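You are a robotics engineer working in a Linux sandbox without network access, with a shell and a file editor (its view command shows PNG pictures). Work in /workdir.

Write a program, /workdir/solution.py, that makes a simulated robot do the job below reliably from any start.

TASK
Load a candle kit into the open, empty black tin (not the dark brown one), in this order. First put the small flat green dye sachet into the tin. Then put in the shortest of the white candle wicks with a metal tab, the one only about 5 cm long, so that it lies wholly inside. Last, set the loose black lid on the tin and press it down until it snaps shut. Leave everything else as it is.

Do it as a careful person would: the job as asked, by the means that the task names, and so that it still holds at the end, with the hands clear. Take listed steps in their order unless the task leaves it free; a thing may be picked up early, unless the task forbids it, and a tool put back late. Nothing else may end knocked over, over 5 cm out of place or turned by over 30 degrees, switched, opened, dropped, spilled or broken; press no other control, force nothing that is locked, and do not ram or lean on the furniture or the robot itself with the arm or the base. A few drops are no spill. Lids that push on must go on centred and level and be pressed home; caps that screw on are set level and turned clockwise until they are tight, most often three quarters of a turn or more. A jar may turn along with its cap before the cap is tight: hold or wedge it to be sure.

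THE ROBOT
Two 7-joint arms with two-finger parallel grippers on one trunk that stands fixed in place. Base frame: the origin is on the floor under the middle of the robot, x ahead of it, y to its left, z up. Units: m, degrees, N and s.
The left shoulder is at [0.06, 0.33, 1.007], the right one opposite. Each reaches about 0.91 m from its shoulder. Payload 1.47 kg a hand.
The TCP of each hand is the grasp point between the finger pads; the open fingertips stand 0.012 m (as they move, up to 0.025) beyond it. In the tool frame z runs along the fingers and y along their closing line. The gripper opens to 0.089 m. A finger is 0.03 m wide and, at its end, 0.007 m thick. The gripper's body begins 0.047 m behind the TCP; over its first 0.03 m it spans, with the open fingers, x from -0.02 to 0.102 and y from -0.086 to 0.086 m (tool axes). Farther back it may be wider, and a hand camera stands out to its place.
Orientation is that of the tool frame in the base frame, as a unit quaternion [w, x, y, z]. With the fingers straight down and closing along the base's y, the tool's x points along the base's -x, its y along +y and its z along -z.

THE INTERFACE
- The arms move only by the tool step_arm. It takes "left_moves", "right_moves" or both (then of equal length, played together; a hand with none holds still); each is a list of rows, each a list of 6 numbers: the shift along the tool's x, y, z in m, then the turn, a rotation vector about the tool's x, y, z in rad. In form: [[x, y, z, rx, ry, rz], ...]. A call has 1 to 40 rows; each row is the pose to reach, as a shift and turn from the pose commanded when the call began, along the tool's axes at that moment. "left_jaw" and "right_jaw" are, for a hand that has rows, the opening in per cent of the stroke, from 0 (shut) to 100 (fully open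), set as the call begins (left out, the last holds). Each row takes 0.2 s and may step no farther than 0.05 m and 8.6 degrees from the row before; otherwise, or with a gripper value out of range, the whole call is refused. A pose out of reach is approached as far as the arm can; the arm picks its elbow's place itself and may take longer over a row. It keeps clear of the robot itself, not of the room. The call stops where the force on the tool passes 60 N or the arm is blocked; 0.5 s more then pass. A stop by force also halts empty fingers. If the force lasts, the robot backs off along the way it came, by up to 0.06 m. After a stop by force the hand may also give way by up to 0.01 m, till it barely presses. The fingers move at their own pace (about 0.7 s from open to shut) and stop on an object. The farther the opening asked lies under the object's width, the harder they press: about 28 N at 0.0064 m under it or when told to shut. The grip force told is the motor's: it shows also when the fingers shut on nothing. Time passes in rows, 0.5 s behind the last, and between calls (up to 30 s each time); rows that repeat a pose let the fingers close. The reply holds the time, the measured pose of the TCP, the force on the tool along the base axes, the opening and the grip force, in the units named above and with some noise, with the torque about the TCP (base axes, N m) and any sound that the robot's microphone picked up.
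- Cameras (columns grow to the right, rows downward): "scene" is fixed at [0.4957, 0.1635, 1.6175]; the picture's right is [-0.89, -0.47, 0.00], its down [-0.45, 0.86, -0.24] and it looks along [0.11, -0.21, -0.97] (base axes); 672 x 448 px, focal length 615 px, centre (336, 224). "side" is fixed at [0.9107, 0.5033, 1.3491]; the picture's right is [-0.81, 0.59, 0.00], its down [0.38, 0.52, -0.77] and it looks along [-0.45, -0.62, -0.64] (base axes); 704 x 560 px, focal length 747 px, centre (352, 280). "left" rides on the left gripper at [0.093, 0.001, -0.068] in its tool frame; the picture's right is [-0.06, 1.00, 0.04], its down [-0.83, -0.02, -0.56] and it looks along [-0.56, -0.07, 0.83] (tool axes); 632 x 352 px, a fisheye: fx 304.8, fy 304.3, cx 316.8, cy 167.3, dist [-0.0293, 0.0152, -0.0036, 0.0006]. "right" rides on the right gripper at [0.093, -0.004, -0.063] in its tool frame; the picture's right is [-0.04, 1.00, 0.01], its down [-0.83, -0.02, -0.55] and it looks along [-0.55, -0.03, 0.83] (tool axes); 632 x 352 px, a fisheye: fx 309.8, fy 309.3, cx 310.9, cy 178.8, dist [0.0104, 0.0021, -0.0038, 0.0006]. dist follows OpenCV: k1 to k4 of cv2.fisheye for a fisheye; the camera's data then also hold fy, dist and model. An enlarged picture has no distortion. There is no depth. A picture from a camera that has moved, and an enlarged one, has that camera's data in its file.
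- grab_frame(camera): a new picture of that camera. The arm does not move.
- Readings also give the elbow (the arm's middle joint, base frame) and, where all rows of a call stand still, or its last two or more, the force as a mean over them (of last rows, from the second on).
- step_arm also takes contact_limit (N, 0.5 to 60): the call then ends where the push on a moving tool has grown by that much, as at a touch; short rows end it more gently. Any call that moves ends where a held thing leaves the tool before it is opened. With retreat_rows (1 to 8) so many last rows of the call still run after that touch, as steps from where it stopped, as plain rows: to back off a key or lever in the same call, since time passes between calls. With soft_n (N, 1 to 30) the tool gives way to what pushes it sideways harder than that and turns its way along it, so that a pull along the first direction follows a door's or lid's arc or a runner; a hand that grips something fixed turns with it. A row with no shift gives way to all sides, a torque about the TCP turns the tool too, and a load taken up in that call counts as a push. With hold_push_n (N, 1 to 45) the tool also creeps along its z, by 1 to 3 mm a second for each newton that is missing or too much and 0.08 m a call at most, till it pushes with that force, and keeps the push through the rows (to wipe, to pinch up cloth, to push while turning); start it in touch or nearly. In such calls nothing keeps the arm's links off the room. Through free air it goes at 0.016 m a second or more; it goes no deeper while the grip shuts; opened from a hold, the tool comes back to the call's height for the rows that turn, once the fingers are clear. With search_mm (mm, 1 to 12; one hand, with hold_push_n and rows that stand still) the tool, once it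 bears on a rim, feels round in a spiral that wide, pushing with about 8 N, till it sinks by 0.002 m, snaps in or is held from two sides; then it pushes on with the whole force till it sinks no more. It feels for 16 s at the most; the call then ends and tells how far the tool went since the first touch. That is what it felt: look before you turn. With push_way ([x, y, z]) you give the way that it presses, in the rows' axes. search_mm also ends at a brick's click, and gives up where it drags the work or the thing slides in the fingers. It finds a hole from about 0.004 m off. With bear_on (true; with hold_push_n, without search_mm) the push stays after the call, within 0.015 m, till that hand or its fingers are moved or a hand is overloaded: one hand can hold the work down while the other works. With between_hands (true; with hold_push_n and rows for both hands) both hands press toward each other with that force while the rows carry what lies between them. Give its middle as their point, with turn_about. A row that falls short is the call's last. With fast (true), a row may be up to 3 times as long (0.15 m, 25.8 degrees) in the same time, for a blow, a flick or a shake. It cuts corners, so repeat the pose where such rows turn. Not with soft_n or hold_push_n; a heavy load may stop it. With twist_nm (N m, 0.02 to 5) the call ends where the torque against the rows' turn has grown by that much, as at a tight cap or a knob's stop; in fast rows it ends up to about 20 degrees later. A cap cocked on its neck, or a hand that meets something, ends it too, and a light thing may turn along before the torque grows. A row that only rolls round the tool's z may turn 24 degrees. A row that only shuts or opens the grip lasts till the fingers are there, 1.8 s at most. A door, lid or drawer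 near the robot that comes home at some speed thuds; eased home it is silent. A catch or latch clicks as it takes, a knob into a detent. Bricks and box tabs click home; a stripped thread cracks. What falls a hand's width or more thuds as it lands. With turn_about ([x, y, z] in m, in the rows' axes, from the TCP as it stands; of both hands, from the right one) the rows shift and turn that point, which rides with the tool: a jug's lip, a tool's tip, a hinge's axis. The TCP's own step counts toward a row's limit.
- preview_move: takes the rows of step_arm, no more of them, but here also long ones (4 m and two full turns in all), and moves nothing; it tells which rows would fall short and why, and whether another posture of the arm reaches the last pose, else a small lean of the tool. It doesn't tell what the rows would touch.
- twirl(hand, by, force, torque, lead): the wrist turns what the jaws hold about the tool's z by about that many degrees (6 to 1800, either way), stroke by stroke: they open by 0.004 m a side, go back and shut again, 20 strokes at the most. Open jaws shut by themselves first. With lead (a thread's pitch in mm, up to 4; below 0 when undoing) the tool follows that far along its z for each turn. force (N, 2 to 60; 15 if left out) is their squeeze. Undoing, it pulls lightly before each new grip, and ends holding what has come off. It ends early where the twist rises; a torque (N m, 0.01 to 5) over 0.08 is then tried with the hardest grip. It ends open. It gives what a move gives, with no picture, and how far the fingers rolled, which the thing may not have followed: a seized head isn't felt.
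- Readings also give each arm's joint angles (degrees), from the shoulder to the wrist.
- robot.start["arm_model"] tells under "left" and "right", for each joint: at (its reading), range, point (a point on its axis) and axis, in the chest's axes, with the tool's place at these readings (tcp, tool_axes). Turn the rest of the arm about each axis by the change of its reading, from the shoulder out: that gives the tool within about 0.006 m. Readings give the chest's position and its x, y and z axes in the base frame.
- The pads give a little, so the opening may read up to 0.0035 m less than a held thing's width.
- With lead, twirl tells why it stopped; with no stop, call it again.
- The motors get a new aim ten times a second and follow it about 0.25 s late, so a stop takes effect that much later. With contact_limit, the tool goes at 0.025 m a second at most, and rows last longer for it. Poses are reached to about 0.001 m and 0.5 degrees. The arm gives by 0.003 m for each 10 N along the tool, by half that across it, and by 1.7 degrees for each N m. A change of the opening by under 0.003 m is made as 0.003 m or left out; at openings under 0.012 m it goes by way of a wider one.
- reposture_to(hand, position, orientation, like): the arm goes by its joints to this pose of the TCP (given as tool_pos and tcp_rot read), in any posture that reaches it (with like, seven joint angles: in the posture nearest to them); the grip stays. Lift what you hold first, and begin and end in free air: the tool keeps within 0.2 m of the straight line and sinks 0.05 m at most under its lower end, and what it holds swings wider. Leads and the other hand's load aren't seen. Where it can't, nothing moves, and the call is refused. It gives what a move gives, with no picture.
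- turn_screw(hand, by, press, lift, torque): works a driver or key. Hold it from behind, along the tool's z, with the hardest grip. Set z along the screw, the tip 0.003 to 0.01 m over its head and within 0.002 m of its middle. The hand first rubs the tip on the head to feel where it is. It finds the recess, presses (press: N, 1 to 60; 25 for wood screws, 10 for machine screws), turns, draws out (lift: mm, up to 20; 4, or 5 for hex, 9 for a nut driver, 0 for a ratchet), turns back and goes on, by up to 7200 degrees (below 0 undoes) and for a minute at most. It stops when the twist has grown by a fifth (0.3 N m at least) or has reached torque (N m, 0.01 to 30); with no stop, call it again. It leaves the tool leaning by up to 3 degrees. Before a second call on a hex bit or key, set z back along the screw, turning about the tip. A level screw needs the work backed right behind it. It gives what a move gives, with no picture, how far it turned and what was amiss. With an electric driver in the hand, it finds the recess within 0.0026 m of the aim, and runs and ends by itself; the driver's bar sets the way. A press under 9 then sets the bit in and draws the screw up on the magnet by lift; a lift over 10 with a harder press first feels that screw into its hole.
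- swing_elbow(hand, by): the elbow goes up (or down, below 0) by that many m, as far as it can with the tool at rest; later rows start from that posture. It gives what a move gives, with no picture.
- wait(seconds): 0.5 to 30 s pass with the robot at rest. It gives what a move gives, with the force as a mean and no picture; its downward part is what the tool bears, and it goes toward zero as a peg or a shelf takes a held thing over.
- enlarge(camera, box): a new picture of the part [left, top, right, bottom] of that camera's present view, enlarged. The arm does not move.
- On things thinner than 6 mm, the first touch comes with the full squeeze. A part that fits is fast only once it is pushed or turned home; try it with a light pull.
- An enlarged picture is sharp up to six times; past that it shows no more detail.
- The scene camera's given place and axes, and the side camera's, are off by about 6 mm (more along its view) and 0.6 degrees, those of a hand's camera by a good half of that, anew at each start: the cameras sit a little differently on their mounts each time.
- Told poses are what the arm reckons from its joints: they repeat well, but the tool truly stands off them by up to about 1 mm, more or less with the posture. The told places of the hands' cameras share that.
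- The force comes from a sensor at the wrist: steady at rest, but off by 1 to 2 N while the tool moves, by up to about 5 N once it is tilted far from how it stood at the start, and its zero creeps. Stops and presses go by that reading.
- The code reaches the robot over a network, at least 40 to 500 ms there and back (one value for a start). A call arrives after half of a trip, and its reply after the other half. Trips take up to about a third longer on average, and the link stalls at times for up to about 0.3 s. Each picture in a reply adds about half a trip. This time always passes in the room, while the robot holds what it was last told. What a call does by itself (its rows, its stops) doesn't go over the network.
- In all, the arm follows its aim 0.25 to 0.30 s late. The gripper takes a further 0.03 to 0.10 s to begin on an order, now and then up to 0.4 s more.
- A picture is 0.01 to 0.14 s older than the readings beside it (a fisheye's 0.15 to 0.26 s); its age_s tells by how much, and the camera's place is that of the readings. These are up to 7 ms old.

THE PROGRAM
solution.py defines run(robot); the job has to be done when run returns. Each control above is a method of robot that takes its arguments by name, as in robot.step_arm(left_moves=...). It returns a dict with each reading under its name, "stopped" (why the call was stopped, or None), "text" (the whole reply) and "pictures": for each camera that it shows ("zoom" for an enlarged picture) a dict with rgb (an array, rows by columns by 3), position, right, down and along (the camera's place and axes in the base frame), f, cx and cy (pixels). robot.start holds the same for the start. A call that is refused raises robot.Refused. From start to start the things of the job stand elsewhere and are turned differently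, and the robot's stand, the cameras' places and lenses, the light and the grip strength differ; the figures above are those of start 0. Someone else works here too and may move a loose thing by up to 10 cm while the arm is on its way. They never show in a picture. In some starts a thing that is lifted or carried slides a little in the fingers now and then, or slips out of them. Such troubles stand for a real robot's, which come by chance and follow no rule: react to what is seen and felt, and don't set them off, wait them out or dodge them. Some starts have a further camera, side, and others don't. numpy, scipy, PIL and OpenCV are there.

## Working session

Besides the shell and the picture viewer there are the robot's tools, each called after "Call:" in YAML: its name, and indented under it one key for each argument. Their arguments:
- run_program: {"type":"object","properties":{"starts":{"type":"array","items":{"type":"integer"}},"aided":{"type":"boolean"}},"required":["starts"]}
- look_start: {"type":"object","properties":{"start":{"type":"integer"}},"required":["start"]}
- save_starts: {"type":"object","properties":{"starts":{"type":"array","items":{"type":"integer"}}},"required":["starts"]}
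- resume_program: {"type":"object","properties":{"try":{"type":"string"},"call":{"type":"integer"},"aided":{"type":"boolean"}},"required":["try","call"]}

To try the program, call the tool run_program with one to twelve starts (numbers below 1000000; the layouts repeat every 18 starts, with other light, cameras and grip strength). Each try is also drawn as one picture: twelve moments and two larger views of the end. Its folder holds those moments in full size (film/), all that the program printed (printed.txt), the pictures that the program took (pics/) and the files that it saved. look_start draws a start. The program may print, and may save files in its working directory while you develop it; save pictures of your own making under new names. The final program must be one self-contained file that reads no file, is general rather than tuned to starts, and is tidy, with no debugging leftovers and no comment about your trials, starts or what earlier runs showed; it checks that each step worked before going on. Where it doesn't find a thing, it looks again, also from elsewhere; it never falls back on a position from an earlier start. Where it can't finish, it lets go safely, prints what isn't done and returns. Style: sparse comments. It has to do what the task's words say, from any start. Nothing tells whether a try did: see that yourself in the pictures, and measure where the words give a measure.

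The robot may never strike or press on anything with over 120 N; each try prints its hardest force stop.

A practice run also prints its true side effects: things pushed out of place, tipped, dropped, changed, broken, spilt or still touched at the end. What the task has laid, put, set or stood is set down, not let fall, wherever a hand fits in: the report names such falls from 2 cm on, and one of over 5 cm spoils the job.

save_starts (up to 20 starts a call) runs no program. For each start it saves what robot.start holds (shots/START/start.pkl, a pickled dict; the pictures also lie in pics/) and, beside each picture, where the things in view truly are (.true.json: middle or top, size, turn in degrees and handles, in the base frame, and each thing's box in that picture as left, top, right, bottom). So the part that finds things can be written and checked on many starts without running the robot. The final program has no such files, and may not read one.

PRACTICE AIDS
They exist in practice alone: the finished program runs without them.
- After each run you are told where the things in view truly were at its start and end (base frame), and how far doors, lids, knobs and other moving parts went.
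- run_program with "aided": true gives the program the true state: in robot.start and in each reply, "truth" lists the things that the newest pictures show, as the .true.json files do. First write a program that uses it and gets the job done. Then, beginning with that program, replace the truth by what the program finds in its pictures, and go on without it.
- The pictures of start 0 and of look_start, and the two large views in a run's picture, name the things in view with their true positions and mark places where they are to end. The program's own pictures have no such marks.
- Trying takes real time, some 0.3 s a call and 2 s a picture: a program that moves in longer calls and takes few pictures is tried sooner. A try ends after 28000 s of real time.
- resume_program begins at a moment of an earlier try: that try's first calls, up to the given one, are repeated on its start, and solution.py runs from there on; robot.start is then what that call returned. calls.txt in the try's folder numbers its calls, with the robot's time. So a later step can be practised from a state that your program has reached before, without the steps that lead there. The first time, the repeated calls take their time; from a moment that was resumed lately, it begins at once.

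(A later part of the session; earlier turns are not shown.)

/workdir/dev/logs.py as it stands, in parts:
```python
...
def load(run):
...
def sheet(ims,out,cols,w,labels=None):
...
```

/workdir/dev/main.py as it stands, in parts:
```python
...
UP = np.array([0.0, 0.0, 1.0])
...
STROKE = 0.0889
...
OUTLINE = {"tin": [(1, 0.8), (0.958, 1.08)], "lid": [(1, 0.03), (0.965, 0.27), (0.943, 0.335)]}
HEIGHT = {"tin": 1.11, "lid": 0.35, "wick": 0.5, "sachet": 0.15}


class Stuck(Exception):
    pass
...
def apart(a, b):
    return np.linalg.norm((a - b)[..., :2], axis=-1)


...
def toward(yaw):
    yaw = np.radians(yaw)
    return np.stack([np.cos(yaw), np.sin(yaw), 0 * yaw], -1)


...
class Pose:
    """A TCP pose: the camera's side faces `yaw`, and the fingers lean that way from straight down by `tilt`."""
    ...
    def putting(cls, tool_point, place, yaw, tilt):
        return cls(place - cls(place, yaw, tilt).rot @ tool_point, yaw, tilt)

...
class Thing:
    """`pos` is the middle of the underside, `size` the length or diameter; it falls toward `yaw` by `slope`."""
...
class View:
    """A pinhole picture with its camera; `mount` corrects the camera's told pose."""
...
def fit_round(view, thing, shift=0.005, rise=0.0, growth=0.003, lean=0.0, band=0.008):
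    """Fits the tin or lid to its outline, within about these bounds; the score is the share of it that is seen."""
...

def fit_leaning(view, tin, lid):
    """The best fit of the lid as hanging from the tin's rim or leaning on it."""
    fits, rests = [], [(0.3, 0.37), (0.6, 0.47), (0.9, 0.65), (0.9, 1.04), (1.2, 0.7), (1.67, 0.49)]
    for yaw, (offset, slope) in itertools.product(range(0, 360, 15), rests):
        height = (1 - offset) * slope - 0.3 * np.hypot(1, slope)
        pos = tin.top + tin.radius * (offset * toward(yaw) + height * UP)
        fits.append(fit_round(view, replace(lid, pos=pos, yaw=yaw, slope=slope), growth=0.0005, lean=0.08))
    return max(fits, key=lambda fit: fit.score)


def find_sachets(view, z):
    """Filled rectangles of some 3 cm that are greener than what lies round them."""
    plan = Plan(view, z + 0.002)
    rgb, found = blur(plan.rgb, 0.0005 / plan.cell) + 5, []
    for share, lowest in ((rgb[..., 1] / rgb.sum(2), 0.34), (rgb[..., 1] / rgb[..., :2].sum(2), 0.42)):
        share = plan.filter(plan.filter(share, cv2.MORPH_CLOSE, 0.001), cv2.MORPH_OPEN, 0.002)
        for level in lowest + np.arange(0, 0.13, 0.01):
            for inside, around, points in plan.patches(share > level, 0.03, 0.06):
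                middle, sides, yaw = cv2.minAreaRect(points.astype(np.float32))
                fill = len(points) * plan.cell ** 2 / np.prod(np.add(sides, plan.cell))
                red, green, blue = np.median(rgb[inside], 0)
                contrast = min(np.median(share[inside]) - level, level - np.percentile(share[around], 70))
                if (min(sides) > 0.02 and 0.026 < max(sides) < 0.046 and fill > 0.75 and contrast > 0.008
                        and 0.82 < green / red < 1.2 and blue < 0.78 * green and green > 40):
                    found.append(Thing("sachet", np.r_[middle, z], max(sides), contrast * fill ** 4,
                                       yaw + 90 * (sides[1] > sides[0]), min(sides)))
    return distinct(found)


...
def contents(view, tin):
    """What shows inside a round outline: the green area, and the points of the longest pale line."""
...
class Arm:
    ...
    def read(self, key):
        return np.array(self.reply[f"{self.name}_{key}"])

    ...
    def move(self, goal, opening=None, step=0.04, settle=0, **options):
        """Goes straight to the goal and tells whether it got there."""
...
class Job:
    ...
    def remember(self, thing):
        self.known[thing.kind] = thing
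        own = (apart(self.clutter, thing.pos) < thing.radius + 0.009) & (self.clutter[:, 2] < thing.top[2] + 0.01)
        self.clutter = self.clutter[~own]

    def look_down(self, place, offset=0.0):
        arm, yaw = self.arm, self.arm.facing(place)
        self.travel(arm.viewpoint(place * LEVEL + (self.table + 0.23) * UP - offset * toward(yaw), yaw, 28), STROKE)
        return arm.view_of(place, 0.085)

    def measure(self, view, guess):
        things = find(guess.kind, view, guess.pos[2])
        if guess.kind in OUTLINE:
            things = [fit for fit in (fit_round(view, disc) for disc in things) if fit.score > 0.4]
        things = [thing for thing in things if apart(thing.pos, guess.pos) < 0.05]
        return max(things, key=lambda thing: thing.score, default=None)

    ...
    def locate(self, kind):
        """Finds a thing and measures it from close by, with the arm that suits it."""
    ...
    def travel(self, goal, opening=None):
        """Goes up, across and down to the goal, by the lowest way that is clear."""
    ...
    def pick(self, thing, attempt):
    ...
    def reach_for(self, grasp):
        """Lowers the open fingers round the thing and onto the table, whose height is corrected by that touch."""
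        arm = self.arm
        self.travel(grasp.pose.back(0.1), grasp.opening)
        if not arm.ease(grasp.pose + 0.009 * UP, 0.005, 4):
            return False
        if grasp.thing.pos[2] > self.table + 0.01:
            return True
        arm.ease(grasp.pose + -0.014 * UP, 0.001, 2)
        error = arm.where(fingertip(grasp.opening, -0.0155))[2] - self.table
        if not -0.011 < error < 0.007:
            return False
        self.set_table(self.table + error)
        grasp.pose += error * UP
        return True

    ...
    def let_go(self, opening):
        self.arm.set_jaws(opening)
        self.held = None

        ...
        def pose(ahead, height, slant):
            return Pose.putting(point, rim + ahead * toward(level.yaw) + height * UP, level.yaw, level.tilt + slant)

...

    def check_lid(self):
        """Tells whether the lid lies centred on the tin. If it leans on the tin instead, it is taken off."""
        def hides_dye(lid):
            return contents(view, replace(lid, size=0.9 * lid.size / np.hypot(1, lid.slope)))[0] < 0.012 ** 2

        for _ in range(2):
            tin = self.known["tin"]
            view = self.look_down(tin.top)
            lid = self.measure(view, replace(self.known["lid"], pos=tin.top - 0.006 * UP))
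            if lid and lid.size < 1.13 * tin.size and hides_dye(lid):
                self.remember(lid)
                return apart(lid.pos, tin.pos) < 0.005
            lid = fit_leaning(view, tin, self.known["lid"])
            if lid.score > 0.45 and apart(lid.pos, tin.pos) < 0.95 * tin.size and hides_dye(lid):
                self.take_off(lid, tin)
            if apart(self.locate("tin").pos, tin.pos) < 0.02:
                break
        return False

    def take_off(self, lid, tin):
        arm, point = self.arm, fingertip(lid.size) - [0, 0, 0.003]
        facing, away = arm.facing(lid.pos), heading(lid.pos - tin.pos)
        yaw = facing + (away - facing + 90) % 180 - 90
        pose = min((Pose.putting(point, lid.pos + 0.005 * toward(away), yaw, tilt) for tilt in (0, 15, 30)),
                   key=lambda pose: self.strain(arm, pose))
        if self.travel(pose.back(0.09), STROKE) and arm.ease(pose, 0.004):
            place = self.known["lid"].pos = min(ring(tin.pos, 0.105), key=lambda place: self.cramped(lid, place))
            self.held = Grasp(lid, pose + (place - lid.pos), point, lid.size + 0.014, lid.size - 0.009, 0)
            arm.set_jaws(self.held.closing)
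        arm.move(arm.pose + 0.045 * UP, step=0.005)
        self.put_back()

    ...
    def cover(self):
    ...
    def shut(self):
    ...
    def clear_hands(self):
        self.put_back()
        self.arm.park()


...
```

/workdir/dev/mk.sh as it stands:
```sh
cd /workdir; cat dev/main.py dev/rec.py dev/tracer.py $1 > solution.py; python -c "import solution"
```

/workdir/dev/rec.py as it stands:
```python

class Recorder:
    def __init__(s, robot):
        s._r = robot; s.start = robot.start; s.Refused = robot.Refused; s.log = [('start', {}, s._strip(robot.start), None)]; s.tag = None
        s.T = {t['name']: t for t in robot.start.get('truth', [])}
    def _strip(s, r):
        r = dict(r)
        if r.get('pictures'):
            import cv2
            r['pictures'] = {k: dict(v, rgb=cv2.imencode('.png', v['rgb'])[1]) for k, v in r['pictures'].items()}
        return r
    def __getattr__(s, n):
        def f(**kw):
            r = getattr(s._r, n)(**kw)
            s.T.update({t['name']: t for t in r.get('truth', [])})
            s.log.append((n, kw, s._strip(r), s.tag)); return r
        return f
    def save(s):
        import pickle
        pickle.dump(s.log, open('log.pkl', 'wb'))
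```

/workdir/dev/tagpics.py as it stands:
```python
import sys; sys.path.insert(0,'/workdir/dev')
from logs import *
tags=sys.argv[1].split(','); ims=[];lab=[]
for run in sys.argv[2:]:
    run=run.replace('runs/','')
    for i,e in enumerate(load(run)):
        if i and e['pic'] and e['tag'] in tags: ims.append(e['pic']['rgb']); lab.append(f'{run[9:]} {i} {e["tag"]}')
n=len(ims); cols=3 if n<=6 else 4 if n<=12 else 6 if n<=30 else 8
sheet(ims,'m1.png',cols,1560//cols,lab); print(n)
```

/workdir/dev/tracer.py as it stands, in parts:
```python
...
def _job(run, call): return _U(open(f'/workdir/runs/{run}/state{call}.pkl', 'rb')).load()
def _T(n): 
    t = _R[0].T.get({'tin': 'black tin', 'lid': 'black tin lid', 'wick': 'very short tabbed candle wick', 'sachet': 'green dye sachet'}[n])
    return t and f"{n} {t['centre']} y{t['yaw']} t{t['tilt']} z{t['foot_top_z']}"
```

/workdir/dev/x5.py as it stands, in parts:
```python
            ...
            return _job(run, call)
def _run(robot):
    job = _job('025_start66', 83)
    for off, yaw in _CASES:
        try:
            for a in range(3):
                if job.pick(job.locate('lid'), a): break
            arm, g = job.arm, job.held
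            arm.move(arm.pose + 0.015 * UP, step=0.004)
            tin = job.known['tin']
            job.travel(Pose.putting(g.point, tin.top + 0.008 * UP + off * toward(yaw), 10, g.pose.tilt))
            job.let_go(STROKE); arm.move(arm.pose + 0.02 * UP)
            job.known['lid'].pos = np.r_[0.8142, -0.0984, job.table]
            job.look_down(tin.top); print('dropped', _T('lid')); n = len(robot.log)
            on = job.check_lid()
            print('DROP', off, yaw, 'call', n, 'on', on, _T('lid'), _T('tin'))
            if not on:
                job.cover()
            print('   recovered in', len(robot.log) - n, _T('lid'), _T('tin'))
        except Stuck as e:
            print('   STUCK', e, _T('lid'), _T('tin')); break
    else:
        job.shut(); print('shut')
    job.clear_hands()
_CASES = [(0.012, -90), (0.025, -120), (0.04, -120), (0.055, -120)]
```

```bash
cd /workdir && awk '$1>=60' runs/034_start66/trace.txt | cut -c1-190 | head -110; python dev/tagpics.py check_lid runs/034_start66
```

```text
 60  . r <[0.7544 0.0049 0.8338] y11 t28> e[-1.  -0.7 -0.3] F[-0.1 -0.3 -0.7] w83.7/0.2  
 60 put_back 
 60 check_lid 
 61  . r <[0.7544 0.0049 0.8962] y11 t28> e[-1.1 -0.8 -0.9] F[-0.4 -0.4 -0.5] w88.8/0.1  
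 62  . r <[ 0.7115 -0.0183  0.8962] y26 t28> e[-1.3 -0.5 -0.3] F[ 0.   0.1 -0.9] w88.8/0.0  
 63  =fit  <lid [0.753  0.004  0.7915] d65.0 s0.99 y0> -> <lid [0.7527 0.0039 0.7915] d68.4 s1.00 y0>
 63 =check_lid  -> True
 63 locate  lid
 63  inspect  <lid [0.7527 0.0039 0.7915] d68.4 s1.00 y0>
 64   . r <[ 0.7119 -0.0177  0.8962] y26 t28> e[-1.1 -0.2 -0.6] F[-0.2  0.2 -0.9] w88.8/0.1  
 65   =fit  <lid [0.7525 0.004  0.7915] d65.0 s0.99 y0> -> <lid [0.7525 0.004  0.7915] d68.5 s1.00 y0>
 65  =inspect  -> <lid [0.7525 0.004  0.7915] d68.5 s1.00 y0>
 65 =locate  -> <lid [0.7525 0.004  0.7915] d68.5 s1.00 y0>
 65 pick  <lid [0.7525 0.004  0.7915] d68.5 s1.00 y0> 0
 65  drag_clear  <lid [0.7525 0.004  0.7915] d68.5 s1.00 y0>
 66   . r <[0.7539 0.0039 0.9021] y-4 t30> e[-1.1 -0.6 -0.4] F[-0.1 -0.8 -0.5] w0.0/23.0  
 67   . r <[0.7539 0.0039 0.8161] y-4 t30> e[-1.3 -0.6 13.1] F[-0.1 -0.7  0.6] w0.0/21.7  STOP d): the force on the tool changed by as mu
 68   . r <[0.7526 0.0033 0.8272] y-4 t30> e[0.2 0.2 1.9] F[-0.7 -0.9  2.7] w0.0/22.0  
 69   . r <[0.7203 0.0167 0.8272] y-4 t30> e[0.4 0.1 2.2] F[ 0.5 -0.8  2. ] w0.0/21.9  
 70   . r <[0.7203 0.0167 0.8332] y-4 t30> e[-0.4  0.4 -0.6] F[-0.1 -0.8 -0.4] w0.0/22.0  
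 71   . r <[0.7015 0.0181 0.866 ] y-4 t30> e[ 0.1 -0.7 -0.4] F[-0.1 -0.8 -0.6] w0.0/22.9  
 71 =pick  -> False
 71 locate  lid
 71  inspect  <lid [0.7525 0.004  0.7915] d68.5 s1.00 y0>
 72   . r <[0.7015 0.0181 0.8962] y-4 t30> e[-0.7 -0.6 -1.7] F[ 0.  -1.1 -1.4] w82.9/0.1  
 73   . r <[ 0.7118 -0.0176  0.8962] y26 t28> e[0.  0.4 0.6] F[-0.1  0.  -0.8] w88.8/0.1  
 74   =fit  <lid [0.721  0.0175 0.7915] d65.0 s0.97 y0> -> <lid [0.7209 0.0172 0.7915] d68.7 s1.00 y0>
 75   . r <[ 0.6809 -0.0058  0.8962] y28 t28> e[-0.2  0.2  0.1] F[-0.1  0.1 -1.1] w88.8/0.1  
 76   =fit  <lid [0.721  0.017  0.7915] d65.0 s0.98 y0> -> <lid [0.7205 0.0177 0.7915] d68.5 s1.00 y0>
 76   confirm  <lid [0.7205 0.0177 0.7915] d68.5 s1.00 y0>
 77    . r <[0.6319 0.0575 0.8962] y28 t28> e[-0.2  0.4 -0.1] F[-0.2  0.  -0.9] w88.8/0.0  
 78    =fit  <lid [0.7205 0.0177 0.7915] d68.5 s1.00 y0> -> <lid [0.72   0.0184 0.7915] d68.6 s1.00 y0>
 78   =confirm  -> True
 78  =inspect  -> <lid [0.7205 0.0177 0.7915] d68.5 s1.00 y0>
 78 =locate  -> <lid [0.7205 0.0177 0.7915] d68.5 s1.00 y0>
 78 pick  <lid [0.7205 0.0177 0.7915] d68.5 s1.00 y0> 1
 78  reach_for  <G <[0.7213 0.0174 0.8153] y-24 t28> o82 c0.2>
 79   . r <[0.6784 0.0365 0.9036] y-24 t28> e[-0.2  0.3 -0.6] F[-0.1 -1.1  0.1] w82.9/0.0  
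 80   . r <[0.7213 0.0174 0.8243] y-24 t28> e[-0.3 -0.3 -0.1] F[-0.1 -1.3  0.1] w82.9/0.1  
 80  =reach_for  -> True
 80  clasp  <G <[0.7213 0.0174 0.8153] y-24 t28> o82 c0.2> 1
 81   . r <[0.7213 0.0174 0.8163] y-24 t28> e[-0.2  0.1 -0.3] F[-0.1 -1.2 -0.1] w82.9/0.0  
 82   =fit  <lid [0.7205 0.0177 0.7915] d68.5 s1.00 y0> 0.002 0 0.001 -> <lid [0.7209 0.0169 0.7915] d68.2 s0.97 y0>
 83   . r <[0.7213 0.0174 0.8163] y-24 t28> e[-0.1  0.1 -0.2] F[-0.2 -1.1  0.2] w69.7/24.4  
 83  =clasp  -> True
 84  . r <[0.7213 0.0174 0.8233] y-24 t28> e[-0.2  0.2  0.3] F[-0.1 -1.2 -0.1] w69.7/24.5  
 84 =pick  -> True
 85 . r <[0.7213 0.0174 0.8383] y-24 t28> e[0.4 0.5 0.5] F[-0.1 -1.3 -0.2] w69.7/24.1  
 86 . r <[ 0.7396 -0.0177  0.83  ] y10 t28> e[-0.   0.5  0.4] F[-0.1 -0.5 -0.8] w69.7/24.2  
 87 . r <[ 0.7396 -0.0177  0.83  ] y10 t28> e[-0.   0.5  0.4] F[ 0.  -0.6 -0.7] w88.8/0.0  
 88 . r <[ 0.7396 -0.0177  0.85  ] y10 t28> e[-0.   0.4  0.4] F[ 0.  -0.5 -0.6] w88.8/0.0  
 89 . r <[ 0.7396 -0.0177  0.8962] y10 t28> e[-0.3  0.3  0. ] F[-0.2 -0.4 -0.6] w88.8/0.0  
 90 . r <[ 0.7115 -0.0183  0.8962] y26 t28> e[0.3 0.6 0.4] F[-0.3 -0.1 -1.2] w88.8/0.0  
 91 check_lid 
 92  . r <[ 0.7115 -0.0183  0.8962] y26 t28> e[0.2 0.6 0.4] F[-0.4 -0.1 -1.2] w88.8/0.1  
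 93  =fit  <lid [0.723  0.016  0.7915] d65.0 s0.68 y0> -> <lid [0.7215 0.0167 0.7915] d65.8 s0.64 y0>
 93  =lean  <tin [0.7522 0.0033 0.7601] d67.3 s1.00 y0> <lid [ 0.8142 -0.0984  0.7601] d68.5 s1.00 y0> -> <lid [ 0.7354 -0.006   0.7954] d66.4 s0.88 y225>
 93  take_off  <lid [ 0.7354 -0.006   0.7954] d66.4 s0.88 y225> <tin [0.7522 0.0033 0.7601] d67.3 s1.00 y0>
 94   . r <[ 0.707  -0.0217  0.8981] y29 t15> e[0.4 0.3 0. ] F[ 0.   0.2 -0.5] w88.8/0.1  
 95   . r <[ 0.7274 -0.0105  0.8112] y29 t15> e[0.4 0.2 1.1] F[ 0.  -0.1  0.8] w88.8/0.1  
 96   . r <[ 0.7274 -0.0105  0.8112] y29 t15> e[0.3 0.1 0.2] F[ 0.   0.2 -0.7] w56.8/0.0  
 97   . r <[ 0.7274 -0.0105  0.8562] y29 t15> e[0.2 0.4 0.7] F[ 0.  -0.2 -0.5] w56.8/0.1  
 97   put_back 
 97  locate  tin
 97   inspect  <tin [0.7522 0.0033 0.7601] d67.3 s1.00 y0>
 98    . r <[ 0.7274 -0.0105  0.8962] y29 t15> e[-0.6 -0.3 -1.9] F[-0.1  0.1 -0.8] w88.8/0.0  
 99    . r <[ 0.7115 -0.0183  0.8962] y26 t28> e[-0.1 -0.4  0.4] F[-0.3  0.  -0.8] w88.8/0.1  
100    =fit  <tin [0.7205 0.0185 0.7601] d65.0 s0.68 y0> -> <tin [0.7209 0.0173 0.7601] d67.4 s0.66 y0>
100    =fit  <tin [ 0.7355 -0.0085  0.7601] d59.0 s0.54 y0> -> <tin [ 0.7269 -0.0123  0.7601] d54.1 s0.35 y0>
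101    . r <[ 0.6809 -0.0057  0.8962] y28 t28> e[-0.2  0.1 -0.2] F[-0.1  0.1 -1.1] w88.8/0.1  
102    =fit  <tin [0.7205 0.018  0.7601] d65.0 s0.67 y0> -> <tin [0.7204 0.0176 0.7601] d67.1 s0.67 y0>
102    confirm  <tin [0.7204 0.0176 0.7601] d67.1 s0.67 y0>
103     . r <[0.6319 0.0576 0.8962] y28 t28> e[-0.1 -0.3 -0.4] F[-0.4 -0.1 -1.1] w88.8/0.0  
104     =fit  <tin [0.7204 0.0176 0.7601] d67.1 s0.67 y0> -> <tin [0.7199 0.0184 0.7601] d67.3 s0.69 y0>
104    =confirm  -> True
104   =inspect  -> <tin [0.7204 0.0176 0.7601] d67.1 s0.67 y0>
104  =locate  -> <tin [0.7204 0.0176 0.7601] d67.1 s0.67 y0>
105  . r <[ 0.6805 -0.0055  0.8962] y28 t28> e[ 0.4  0.3 -0.3] F[-0.3  0.1 -1. ] w88.8/0.1  
106  =fit  <lid [0.7215 0.017  0.7913] d62.0 s0.67 y0> -> <lid [0.7206 0.0177 0.7913] d65.2 s0.65 y0>
106  =lean  <tin [0.7204 0.0176 0.7601] d67.1 s0.67 y0> <lid [0.6536 0.0392 0.7601] d68.5 s1.00 y0> -> <lid [ 0.7343 -0.0067  0.7863] d69.5 s0.80 y285>
106  locate  tin
106   inspect  <tin [0.7204 0.0176 0.7601] d67.1 s0.67 y0>
107    . r <[ 0.6805 -0.0055  0.8962] y28 t28> e[ 0.4  0.2 -0.2] F[-0.2  0.  -1.1] w88.8/0.0  
108    =fit  <tin [0.7205 0.018  0.7601] d65.0 s0.67 y0> -> <tin [0.7206 0.0177 0.7601] d67.1 s0.67 y0>
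108   =inspect  -> <tin [0.7206 0.0177 0.7601] d67.1 s0.67 y0>
108  =locate  -> <tin [0.7206 0.0177 0.7601] d67.1 s0.67 y0>
108 =check_lid  -> False
108 locate  lid
108  inspect  <lid [0.6536 0.0392 0.7601] d68.5 s1.00 y0>
109   . r <[0.6154 0.0134 0.8962] y32 t28> e[-0.1  0.1 -0.4] F[-0.1  0.2 -1.1] w88.8/0.0  
110   =fit  <lid [0.7205 0.0175 0.7601] d65.0 s0.42 y0> -> <lid [0.719  0.0192 0.7601] d56.0 s0.25 y0>
111   . r <[ 0.5644 -0.0183  0.8962] y32 t28> e[-0.1 -0.6 -0.5] F[-0.2 -0.1 -1.1] w88.8/0.1  
112   =fit  <lid [0.7205 0.016  0.7601] d59.0 s0.38 y0> -> <lid [0.7242 0.0217 0.7601] d56.4 s0.26 y0>
113  . r <[ 0.4963 -0.0603  0.999 ] y32 t28> e[-0.3 -0.9  0.1] F[-0.1  0.1 -1.1] w88.8/0.1  
115  . r <[ 0.5631 -0.1032  0.9888] y24 t30> e[ 0.  -0.2  0.3] F[-0.1 -0.2 -1. ] w88.8/0.1  
117  . r <[ 0.7414 -0.0994  0.9888] y19 t30> e[-0.4 -0.3 -0.4] F[-0.4 -0.4 -0.9] w88.8/0.1  
119  . r <[0.5694 0.0876 0.9888] y39 t30> e[-0.  -0.6  0.1] F[-0.4  0.3 -1.1] w88.8/0.1  
121  . r <[0.7373 0.0869 0.9888] y32 t30> e[ 0.3 -0.3 -0.5] F[-0.4  0.  -1.4] w88.8/0.0  
123  . r <[ 0.5588 -0.2893  0.9888] y5 t30> e[ 0.1 -0.3 -0. ] F[-0.2 -0.8 -0.7] w88.8/0.0  
124  inspect  <lid [ 0.737  -0.0155  0.7601] d50.0 s0.45 y0>
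125   . r <[ 0.6959 -0.0365  0.8962] y25 t28> e[ 0.3 -0.2 -0.1] F[-0.3 -0.2 -1. ] w88.8/0.1  
126   =fit  <lid [0.7175 0.023  0.7601] d71.0 s0.68 y0> -> <lid [0.7183 0.0215 0.7601] d75.7 s0.67 y0>
126   =fit  <lid [ 0.734  -0.007   0.7601] d68.0 s0.56 y0> -> <lid [ 0.7275 -0.0112  0.7601] d62.1 s0.31 y0>
127   . r <[ 0.6785 -0.0018  0.8962] y28 t28> e[ 0.2 -0.5  0. ] F[-0.4 -0.2 -1.2] w88.8/0.0  
128   =fit  <lid [0.7215 0.0165 0.7601] d74.0 s0.68 y0> -> <lid [0.7208 0.0169 0.7601] d75.5 s0.65 y0>
128   confirm  <lid [0.7208 0.0169 0.7601] d75.5 s0.65 y0>
129    . r <[0.6296 0.0615 0.8962] y28 t28> e[-0.3 -0.3 -0.1] F[-0.2 -0.1 -1.1] w88.8/0.0  
130    =fit  <lid [0.7208 0.0169 0.7601] d75.5 s0.65 y0> -> <lid [0.7266 0.0098 0.7601] d75.9 s0.70 y0>
130   =confirm  -> False
131  . r <[0.6296 0.0615 0.9888] y28 t28> e[-0.2 -0.  -0. ] F[-0.4 -0.1 -1.1] w88.8/0.0  
4
```

View /workdir/pics/m1.png

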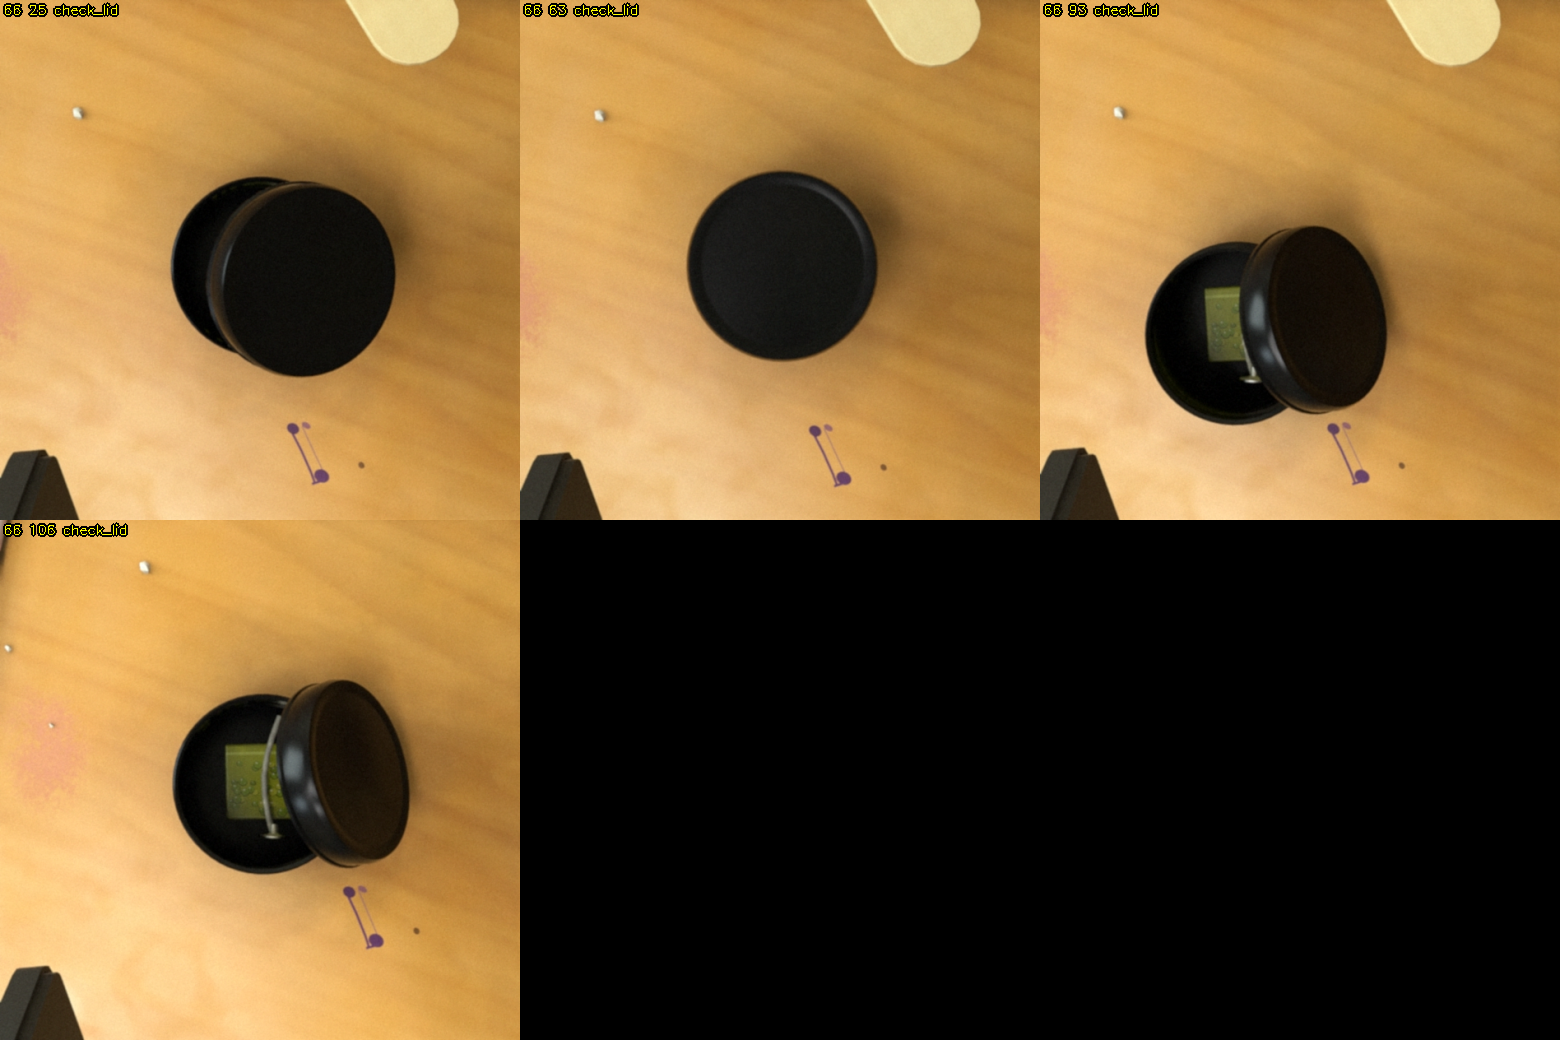

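```bash
cd /workdir && python - <<'E'
s=open('dev/main.py').read()
def rep(a,b):
    global s
    assert s.count(a)==1,(s.count(a),a)
    s=s.replace(a,b)
a=s.index("def fit_leaning"); b=s.index("def find_sachets")
s=s[:a]+'''def fit_askew(view, tin, lid):
    """The lid, if it lies off-centre on the tin's rim, hangs from it or leans on it."""
    guesses = [replace(lid, pos=tin.top + tin.radius * (offset * toward(yaw) - drop * UP), yaw=yaw, slope=slope)
               for yaw in range(0, 360, 15) for offset, drop, slope in ASKEW]
    fits = [fit_round(view, guess, growth=0.0005, lean=0.08) for guess in guesses]
    return max((fit for fit in fits if fit.score > 0.5 and 0.2 < apart(fit.pos, tin.pos) / tin.radius < 1.9),
               key=lambda fit: fit.score, default=None)


'''+s[b:]
rep('''HEIGHT = {"tin": 1.11, "lid": 0.35, "wick": 0.5, "sachet": 0.15}
''','''HEIGHT = {"tin": 1.11, "lid": 0.35, "wick": 0.5, "sachet": 0.15}
# How a lid can rest askew on the tin: its offset and its drop below the rim, in radii, and its slope.
ASKEW = [(0.3, 0.05, 0.3), (0.6, 0.14, 0.47), (0.9, 0.29, 0.65), (0.95, 0.37, 1.1), (1.2, 0.5, 0.7), (1.67, 0.66, 0.49)]
''')
a=s.index("    def check_lid"); b=s.index("    def take_off")
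s=s[:a]+'''    def check_lid(self):
        """Tells whether the lid lies centred on the tin. If it rests there askew, it is taken off."""
        for _ in range(3):
            tin, lid = self.known["tin"], self.known["lid"]
            view = self.look_down(tin.top)
            disc = self.measure(view, replace(lid, pos=tin.top - 0.006 * UP))
            single = disc and disc.size < 1.09 * tin.size
            if single:
                tin.pos[:2] = disc.pos[:2]
            askew = None if single and disc.score > 0.9 else fit_askew(view, tin, lid)
            if askew:
                self.take_off(askew, tin)
            elif not single:
                self.locate("tin")
            elif contents(view, replace(disc, size=0.9 * disc.size))[0] < 0.012 ** 2:
                self.remember(disc)
                return True
            else:
                break
        return False

'''+s[b:]
rep('''        if grasp.thing.pos[2] > self.table + 0.01:
            return True
''','')
open('dev/main.py','w').write(s)
t=open('dev/tracer.py').read().replace('fit_leaning','fit_askew'); open('dev/tracer.py','w').write(t)
E
ls runs | tail -60 | tr '\n' ' '
for r in runs/02[4-9]_* runs/031_*; do grep -A3 -E '^ *[0-9]+ +lid_on_tin' $r/trace.txt 2>/dev/null| grep '=fit' | head -1 | sed 's/.*-> //' | tr '\n' ' '; grep '=locate  -> <tin' $r/trace.txt 2>/dev/null| tail -1 | sed 's/.*-> //' | tr '\n' ' '; echo $r; done | awk '{print $6,$7,$14,$15,$NF}' | tr '\n' ';'
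```

```text
015_start47 015_start48 015_start49 015_start50 015_start51 015_start52 015_start53 016_start55 016_start56 017_start54 017_start57 017_start58 017_start59 017_start60 017_start61 018_start60 019_start54 020_start54 021_start54 022_start54 023_start54 024_start60 025_start62 025_start63 025_start64 025_start65 025_start66 025_start67 025_start68 025_start69 025_start70 025_start71 026_start66 027_start72 027_start73 027_start74 027_start75 027_start76 027_start77 027_start78 027_start79 027_start84 027_start85 028_start74 029_start72 030_start74 031_start103 031_start121 031_start80 031_start81 031_start82 031_start83 031_start86 031_start87 031_start88 031_start89 031_start90 032_start66 033_start66 034_start66 d61.9 s0.99 d60.3 s1.00 runs/024_start60;d69.5 s1.00 d68.0 s1.00 runs/025_start62;d69.9 s1.00 d69.2 s1.00 runs/025_start63;d64.2 s1.00 d62.5 s1.00 runs/025_start64;d69.8 s1.00 d68.0 s0.93 runs/025_start65;s1.00 y0> y0> runs/025_start66 runs/025_start66;    runs/025_start67;] d71.6 0.7956] d70.2 runs/025_start68;d69.6 s1.00 d68.6 s1.00 runs/025_start69;s0.68 y0> y0> runs/025_start70 runs/025_start70;d63.4 s1.00 d61.9 s1.00 runs/025_start71;    runs/026_start66;d64.8 s1.00 s0.97 y0> runs/027_start72;s1.00 y0> y0> runs/027_start73 runs/027_start73;d69.1 s1.00 d67.5 s1.00 runs/027_start74;d61.4 s1.00   runs/027_start75;s1.00 y0> y0> runs/027_start76 runs/027_start76;] d61.7 0.6781] d60.8 runs/027_start77;d62.2 s1.00 d60.6 s1.00 runs/027_start78;s1.00 y0> y0> runs/027_start79 runs/027_start79;s1.00 y0> y0> runs/027_start84 runs/027_start84;d69.0 s1.00   runs/027_start85;    runs/028_start74;    runs/029_start72;d69.8 s1.00 d68.4 s1.00 runs/031_start103;d69.7 s1.00 d68.6 s0.97 runs/031_start121;d69.1 s1.00 d67.7 s0.96 runs/031_start80;] d71.3 0.7915] d69.8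 runs/031_start81;d64.1 s0.99 d62.3 s0.98 runs/031_start82;d70.3 s1.00 d68.0 s1.00 runs/031_start83;d73.0 s1.00 d70.0 s1.00 runs/031_start86;d70.1 s1.00 d68.6 s1.00 runs/031_start87;s0.59 y0> y0> runs/031_start88 runs/031_start88;d62.9 s1.00 d61.7 s1.00 runs/031_start89;s0.98 y0>   runs/031_start90;
```

```bash
cd /workdir && cat > /tmp/t2.py <<'E'
import sys,time,glob,os; sys.path.insert(0,'/workdir/dev')
from logs import *; from main import *
import pickle
from multiprocessing import Pool
np.set_printoptions(precision=4,suppress=True)
class U(pickle.Unpickler):
    def persistent_load(s,k): return None if k=='robot' else globals()[k]
def one(run):
    st=sorted(glob.glob(f'/workdir/runs/{run}/state*.pkl'),key=lambda p:int(p.split('state')[-1][:-4]))
    if not st: return []
    job=U(open(st[-1],'rb')).load(); L=load(run); out=[]
    idx=[i for i,e in enumerate(L) if e['pic'] and e['tag']=='lid_on_tin'][:1]
    for i in idx:
        arm=[a for a in job.arms if a.name==L[i]['kw']['camera']][0]
        if arm.mount is None: continue
        v=View(L[i]['pic'],arm.mount); tin=job.known['tin']; lid=Thing('lid',tin.top-0.006*UP,tin.size*1.03,1)
        disc=job.measure(v,lid)
        if disc and disc.size<1.09*tin.size: tin.pos[:2]=disc.pos[:2]
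        a=fit_askew(v,tin,lid)
        print(run,i,disc and (round(disc.size/tin.size,3),round(disc.score,2)), a and (round(apart(a.pos,tin.pos),4),a.slope,round(a.score,2),round(a.size/lid.size,2)),flush=True)
        if a or not disc or disc.score<0.9: out.append((L[i]['pic']['rgb'],run))
    return out
runs=[os.path.basename(r) for r in sorted(glob.glob('/workdir/runs/02[57]_*')+glob.glob('/workdir/runs/031_*'))]
with Pool(2) as p: R=sum(p.map(one,runs),[])
if R: sheet([r[0] for r in R],'m1.png',min(len(R),5),300,[r[1] for r in R])
E
OMP_NUM_THREADS=1 python /tmp/t2.py 2>&1 | sed 's/np.float64//g'
```

```text
025_start66 114 ((1.02), (1.0)) None
025_start62 95 ((1.021), (1.0)) None
025_start63 95 ((1.013), (1.0)) None
025_start68 102 ((1.017), (1.0)) None
025_start64 97 ((1.021), (1.0)) None
025_start69 93 ((1.014), (1.0)) None
025_start65 121 ((1.027), (1.0)) None
025_start70 127 ((1.02), (0.68)) None
027_start74 121 ((1.019), (1.0)) None
025_start71 92 ((1.022), (1.0)) None
027_start76 92 ((1.024), (1.0)) None
027_start72 172 ((1.007), (1.0)) None
027_start77 118 ((1.021), (0.96)) None
027_start73 119 ((1.021), (1.0)) None
027_start78 92 ((1.029), (1.0)) None
031_start103 99 ((1.015), (1.0)) None
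031_start121 103 ((1.012), (1.0)) None
027_start79 122 ((1.014), (1.0)) None
027_start84 92 ((1.015), (1.0)) None
031_start80 125 ((1.014), (1.0)) None
031_start81 102 ((1.01), (1.0)) None
031_start82 126 ((1.025), (0.99)) None
031_start83 123 ((1.02), (1.0)) None
031_start88 120 ((0.939), (0.62)) None
031_start86 111 ((1.018), (1.0)) None
031_start89 125 ((1.019), (1.0)) None
031_start87 96 ((1.016), (1.0)) None
```

View /workdir/pics/m1.png

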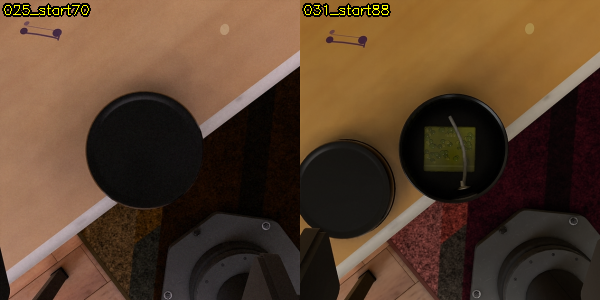

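```bash
cd /workdir && awk '$1>=116 && $1<=128' runs/031_start88/trace.txt | cut -c1-170
```

```text
116   . l <[ 0.751  -0.018   0.8655] y0 t28> e[-0.2  0.6  0.1] F[-0.4 -0.4 -0.4] w71.5/19.2  
117   . l <[0.5379 0.0874 0.8655] y-110 t28> e[-0.4 -0.   0.9] F[ 0.1 -0.1 -0.3] w60.8/0.0  STOP ): the held thing left the tool; the comma
117 put_back 
117 lid_on_tin 
118  . l <[0.5375 0.0874 0.9257] y-110 t28> e[-0.2  0.4 -0.3] F[ 0.2  0.6 -0.7] w88.8/0.0  
119  . l <[0.4699 0.0382 0.9257] y-35 t28> e[ 0.1 -0.5  0.3] F[-0.5 -0.1 -0.1] w88.8/0.0  
120  =fit  <lid [0.509  0.013  0.8272] d62.0 s0.77 y0> -> <lid [0.5094 0.0132 0.8272] d66.2 s0.59 y0>
120  =fit  <lid [0.524  0.079  0.8272] d56.0 s0.71 y0> -> <lid [0.5256 0.0825 0.8272] d62.4 s0.76 y0>
120  locate  tin
120   inspect  <tin [0.5097 0.0133 0.7954] d68.1 s0.59 y0>
121    . l <[0.4699 0.0382 0.9257] y-35 t28> e[ 0.2 -0.5  0.2] F[-0.6 -0.1 -0.1] w88.8/0.1  
122    =fit  <tin [0.5095 0.0135 0.7954] d65.0 s0.75 y0> -> <tin [0.5095 0.0131 0.7954] d68.1 s0.61 y0>
122    =fit  <tin [0.52   0.0765 0.7954] d50.0 s0.40 y0> -> <tin [0.5262 0.0848 0.7954] d64.4 s0.69 y0>
122   =inspect  -> <tin [0.5095 0.0131 0.7954] d68.1 s0.61 y0>
122  =locate  -> <tin [0.5095 0.0131 0.7954] d68.1 s0.61 y0>
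122 =lid_on_tin  -> False
122 locate  lid
122  inspect  <lid [ 0.7497 -0.018   0.7954] d72.1 s0.95 y0>
123   . l <[0.7067 0.0008 0.9257] y-27 t28> e[-0.3  0.3 -0.8] F[-0.7 -0.4 -0.3] w88.8/0.0  
125   . l <[0.6531 0.0279 0.9257] y-27 t28> e[ 0.5  0.2 -0.6] F[-0.5 -0.2 -0.2] w88.8/0.1  
127  . l <[0.5818 0.0642 1.0062] y-27 t28> e[-0.  -0.2  0.3] F[-0.4 -0.5 -0.5] w88.8/0.1  
```

```bash
cd /workdir && python - <<'E'
t=open('dev/x5.py').read()
a=t.index("def _run")
t=t[:a]+'''def _run(robot):
    job = _job('025_start66', 83)
    try:
        for off, yaw in _CASES:
            for a in range(3):
                if job.pick(job.locate('lid'), a): break
            arm, g = job.arm, job.held
            arm.move(arm.pose + 0.015 * UP, step=0.004)
            tin = job.known['tin']
            job.travel(Pose.putting(g.point, tin.top + 0.008 * UP + off * toward(yaw), 10, g.pose.tilt))
            job.let_go(STROKE); arm.move(arm.pose + 0.02 * UP)
            job.look_down(tin.top); print('DROP', off, yaw, _T('lid')); n = len(robot.log)
            on = job.check_lid()
            print('   call', n, 'on', on, _T('lid'), _T('tin'))
            if on: break
        else:
            job.cover()
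        job.shut(); print('shut', _T('lid'), _T('tin'))
    except Stuck as e:
        print('   STUCK', e, _T('lid'), _T('tin'))
    job.clear_hands()
_CASES = [(0.025, -120), (0.04, 170), (0.055, -60), (0.018, 90), (0.03, 10), (0.007, 190), (0.004, 190)]
'''
open('dev/x5.py','w').write(t)
E
sh dev/mk.sh dev/x5.py
```

```text
(no output)
```

Call:
resume_program:
  try: "025_start66"
  call: 83
  aided: true

```text
start 66: the program ran to its end; ended at 459 s after 147 calls; force stops 0; side effects: none; picture: runs/035_start66/film.png
truly, at the start (base frame, m): green dye sachet middle [0.589, -0.055, 0.762], turned -121.0 degrees; black tin middle [0.752, 0.004, 0.779], turned -113.0 degrees; very short tabbed candle wick middle [0.601, -0.133, 0.764], turned -62.0 degrees; scale unit key middle [0.615, 0.303, 0.784], slid to -0.0 (shut 0.0, open 0.001); scale tare key middle [0.615, 0.323, 0.784], slid to -0.0 (shut 0.0, open 0.001); scale power key middle [0.616, 0.344, 0.784], slid to -0.0 (shut 0.0, open 0.001); white paper serviette middle [0.739, 0.193, 0.763], its own corners [[0.666, 0.217, 0.761], [0.673, 0.225, 0.762], [0.801, 0.24, 0.762], [0.791, 0.245, 0.762]], 53% lying open; white kitchen scale middle [0.696, 0.359, 0.779], turned -91.0 degrees; dark blue rag middle [0.728, -0.231, 0.768], its own corners [[0.63, -0.179, 0.763], [0.676, -0.158, 0.765], [0.826, -0.226, 0.763], [0.796, -0.181, 0.763]], 55% lying open; wick sticker middle [0.827, 0.18, 0.761], turned -85.0 degrees
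truly, at the end (base frame, m): green dye sachet middle [0.752, 0.002, 0.766], turned -64.0 degrees; black tin middle [0.752, 0.004, 0.779], turned -113.0 degrees; very short tabbed candle wick middle [0.756, 0.0, 0.769], turned 21.0 degrees; scale power key middle [0.616, 0.344, 0.784], slid to -0.0 (shut 0.0, open 0.001); scale tare key middle [0.615, 0.323, 0.784], slid to -0.0 (shut 0.0, open 0.001); scale unit key middle [0.615, 0.303, 0.784], slid to -0.0 (shut 0.0, open 0.001); white kitchen scale middle [0.696, 0.359, 0.779], turned -91.0 degrees
truly, parts that move: scale unit key slides from 0 (shut) to 1 (open) mm: -0 at the start, -0 to -0 on the way, -0 at the end; scale tare key slides from 0 (shut) to 1 (open) mm: -0 at the start, -0 to -0 on the way, -0 at the end; scale power key slides from 0 (shut) to 1 (open) mm: -0 at the start, -0 to -0 on the way, -0 at the end; thermometer power key slides from 0 (shut) to 1 (open) mm: -0 at the start, -0 to -0 on the way, -0 at the end; thermometer unit key slides from 0 (shut) to 1 (open) mm: -0 at the start, -0 to -0 on the way, -0 at the end; lighter button slides from 0 (shut) to 4 (open) mm: -0 at the start, -0 to -0 on the way, -0 at the end
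DROP 0.025 -120 lid [0.737, -0.022, 0.793] y-116.0 t55 z[0.758, 0.827]
   call 24 on False lid [0.666, 0.025, 0.767] y-151.0 t0 z[0.761, 0.773] tin [0.752, 0.004, 0.779] y-113.0 t0 z[0.761, 0.798]
DROP 0.04 170 lid [0.719, 0.009, 0.79] y-140.0 t46 z[0.751, 0.829]
   call 55 on False lid [0.695, 0.09, 0.767] y-150.0 t0 z[0.761, 0.773] tin [0.752, 0.004, 0.779] y-113.0 t0 z[0.761, 0.798]
DROP 0.055 -60 lid [0.77, -0.026, 0.789] y-168.0 t44 z[0.752, 0.826]
   call 86 on False lid [0.77, -0.026, 0.789] y-168.0 t44 z[0.752, 0.826] tin [0.752, 0.004, 0.779] y-113.0 t0 z[0.761, 0.798]
   STUCK the lid was not found lid [0.77, -0.026, 0.789] y-168.0 t44 z[0.752, 0.826] tin [0.752, 0.004, 0.779] y-113.0 t0 z[0.761, 0.798]
calls 148 picks 3 lineups 0 presses 0 tucks 0 drags 0
```

```bash
cd /workdir && awk '($1>=22 && $1<=36) || ($1>=84 && $1<=105)' runs/035_start66/trace.txt | cut -c1-190 | head -110; python dev/tagpics.py check_lid runs/035_start66
```

```text
 22 . r <[ 0.7112 -0.0185  0.8966] y26 t28> e[-0.3  0.5 -0.5] F[ 0.   0.1 -0.5] w88.8/0.1  
 23 check_lid 
 24  . r <[ 0.7112 -0.0185  0.8966] y26 t28> e[-0.4  0.5 -0.5] F[-0.1  0.1 -0.5] w88.8/0.0  
 25  =fit  <lid [ 0.7485 -0.0035  0.7917] d71.0 s0.67 y0> -> <lid [ 0.7476 -0.0025  0.7917] d78.9 s0.27 y0>
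 25  =lean  <tin [0.752  0.0031 0.7606] d66.9 s1.00 y0> <lid [ 0.8131 -0.0986  0.7606] d69.2 s1.00 y0> -> <lid [ 0.7395 -0.0189  0.7853] d70.8 s0.52 y240>
 25  take_off  <lid [ 0.7395 -0.0189  0.7853] d70.8 s0.52 y240> <tin [0.752  0.0031 0.7606] d66.9 s1.00 y0>
 26   . r <[ 0.7236 -0.0469  0.887 ] y60 t15> e[-0.3  0.1 -0.3] F[ 0.   0.6 -0.6] w88.8/0.0  
 27   . r <[ 0.7351 -0.0267  0.8   ] y60 t15> e[-0.   0.4 -0.1] F[-0.2  0.7 -0.3] w88.8/0.1  
 28   . r <[ 0.7351 -0.0267  0.8   ] y60 t15> e[-0.1  0.6  0.1] F[ 0.1  0.5 -0.5] w69.2/19.4  
 29   . r <[ 0.7351 -0.0267  0.845 ] y60 t15> e[-0.3  0.6  0.1] F[ 0.1  0.6 -0.7] w69.2/19.0  
 29   put_back 
 30    . r <[0.6442 0.0135 0.8303] y60 t15> e[-0.3  0.9 -1. ] F[ 0.1  0.8 -0.5] w69.2/16.9  
 31    . r <[0.6442 0.0135 0.7763] y60 t15> e[ 0.3  1.1 22.9] F[ 0.1  0.5 -0.5] w69.2/16.6  STOP d): the force on the tool changed by as mu
 32    . r <[0.6445 0.0146 0.7992] y60 t15> e[-0.4 -0.7  0.3] F[ 0.4  0.6 -0.5] w85.1/0.0  
 33    . r <[0.6445 0.0146 0.8052] y60 t15> e[-0.5 -1.1  0.3] F[ 0.1  0.6 -0.5] w85.1/0.0  
 34    . r <[ 0.6356 -0.0009  0.8715] y60 t15> e[-1.3  0.3  0.4] F[ 0.2  0.5 -0.5] w85.1/0.0  
 35  . r <[ 0.6356 -0.0009  0.8966] y60 t15> e[-1.  -0.3  0.9] F[ 0.2  0.5 -0.4] w88.8/0.0  
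 36  . r <[ 0.7112 -0.0185  0.8966] y26 t28> e[-1.2  0.3  1.2] F[-0.3  0.  -0.9] w88.8/0.1  
 84 . r <[ 0.7115 -0.018   0.8965] y26 t28> e[-0.1 -0.6  0.2] F[-0.2 -0.1 -1. ] w88.8/0.1  
 85 check_lid 
 86  . r <[ 0.7115 -0.018   0.8965] y26 t28> e[-0.1 -0.6  0.2] F[-0.2 -0.1 -0.9] w88.8/0.0  
 87  =fit  <lid [0.753  0.0025 0.7916] d62.0 s0.68 y0> -> <lid [0.7524 0.0036 0.7916] d65.1 s0.66 y0>
 87  =lean  <tin [0.7524 0.0036 0.7605] d66.9 s1.00 y0> <lid [0.6949 0.0891 0.7605] d69.3 s1.00 y0> -> <lid [ 0.7678 -0.0229  0.7852] d69.1 s0.82 y285>
 87  take_off  <lid [ 0.7678 -0.0229  0.7852] d69.1 s0.82 y285> <tin [0.7524 0.0036 0.7605] d66.9 s1.00 y0>
 88   . r <[0.7438 0.0185 0.8767] y-60 t30> e[-7.4 -8.6  4. ] F[ 0.3 -1.6  0.6] w88.8/0.0  STOP 
 89   . r <[0.7364 0.0099 0.9257] y-40 t30> e[ -1.7  -1.  -23. ] F[ 0.1 -1.6  0.5] w88.8/0.0  STOP 
 89   put_back 
 90  . r <[0.7157 0.0251 0.9027] y-40 t30> e[-0.8  0.9  0.4] F[-0.2 -1.7  0.7] w88.8/0.1  
 91  . r <[ 0.7117 -0.018   0.8965] y26 t28> e[0.1 0.3 0.7] F[-0.1  0.1 -1.1] w88.8/0.1  
 92  =fit  <lid [0.753  0.0025 0.7916] d65.0 s0.68 y0> -> <lid [0.7525 0.0034 0.7916] d65.2 s0.66 y0>
 92  =lean  <tin [0.7525 0.0034 0.7605] d66.9 s1.00 y0> <lid [0.6949 0.0891 0.7605] d69.3 s1.00 y0> -> <lid [ 0.7678 -0.023   0.7852] d69.2 s0.82 y315>
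 92  take_off  <lid [ 0.7678 -0.023   0.7852] d69.2 s0.82 y315> <tin [0.7525 0.0034 0.7605] d66.9 s1.00 y0>
 93   . r <[0.7438 0.0184 0.8767] y-60 t30> e[-9.2 -7.7  5.4] F[-0.1 -1.7  0.5] w88.8/0.0  STOP 
 94   . r <[0.7346 0.0107 0.9271] y-41 t29> e[ -1.5  -1.7 -23.1] F[-0.2 -1.8  0.7] w88.8/0.1  STOP 
 94   put_back 
 95  . r <[0.7142 0.0254 0.904 ] y-41 t29> e[0.7 0.  0.1] F[ 0.1 -1.7  0.6] w88.8/0.1  
 96  . r <[ 0.7117 -0.0182  0.8965] y26 t28> e[-0.5  1.4 -0.6] F[-0.4 -0.1 -0.9] w88.8/0.0  
 97  =fit  <lid [0.754  0.0025 0.7916] d62.0 s0.68 y0> -> <lid [0.7525 0.0033 0.7916] d65.2 s0.66 y0>
 97  =lean  <tin [0.7525 0.0033 0.7605] d66.9 s1.00 y0> <lid [0.6949 0.0891 0.7605] d69.3 s1.00 y0> -> <lid [ 0.7678 -0.0232  0.7852] d69.1 s0.82 y285>
 97  take_off  <lid [ 0.7678 -0.0232  0.7852] d69.1 s0.82 y285> <tin [0.7525 0.0033 0.7605] d66.9 s1.00 y0>
 98   . r <[0.7439 0.0182 0.8767] y-60 t30> e[-8.1 -7.6  4.6] F[-0.1 -1.5  0.4] w88.8/0.1  STOP 
 99   . r <[0.7358 0.0106 0.9263] y-41 t29> e[ -1.5  -1.  -27.6] F[-0.2 -1.7  0.6] w88.8/0.1  STOP 
 99   put_back 
 99 =check_lid  -> False
 99 locate  lid
 99  inspect  <lid [0.6949 0.0891 0.7605] d69.3 s1.00 y0>
100   . r <[0.7154 0.0259 0.8987] y-41 t29> e[-0.5 -0.3 -0.5] F[-0.2 -1.5  0.6] w88.8/0.2  
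101   . r <[0.6573 0.0622 0.8965] y33 t28> e[-0.3  0.4 -0.7] F[-0.4  0.1 -1.2] w88.8/0.0  
103   . r <[0.6073 0.0292 0.8965] y33 t28> e[-0.6  0.1 -1.1] F[-0.4  0.1 -1. ] w88.8/0.0  
105  . r <[ 0.5404 -0.0147  0.999 ] y33 t28> e[-1.4 -0.2 -0.9] F[-0.3  0.1 -1. ] w88.8/0.1  
7
```

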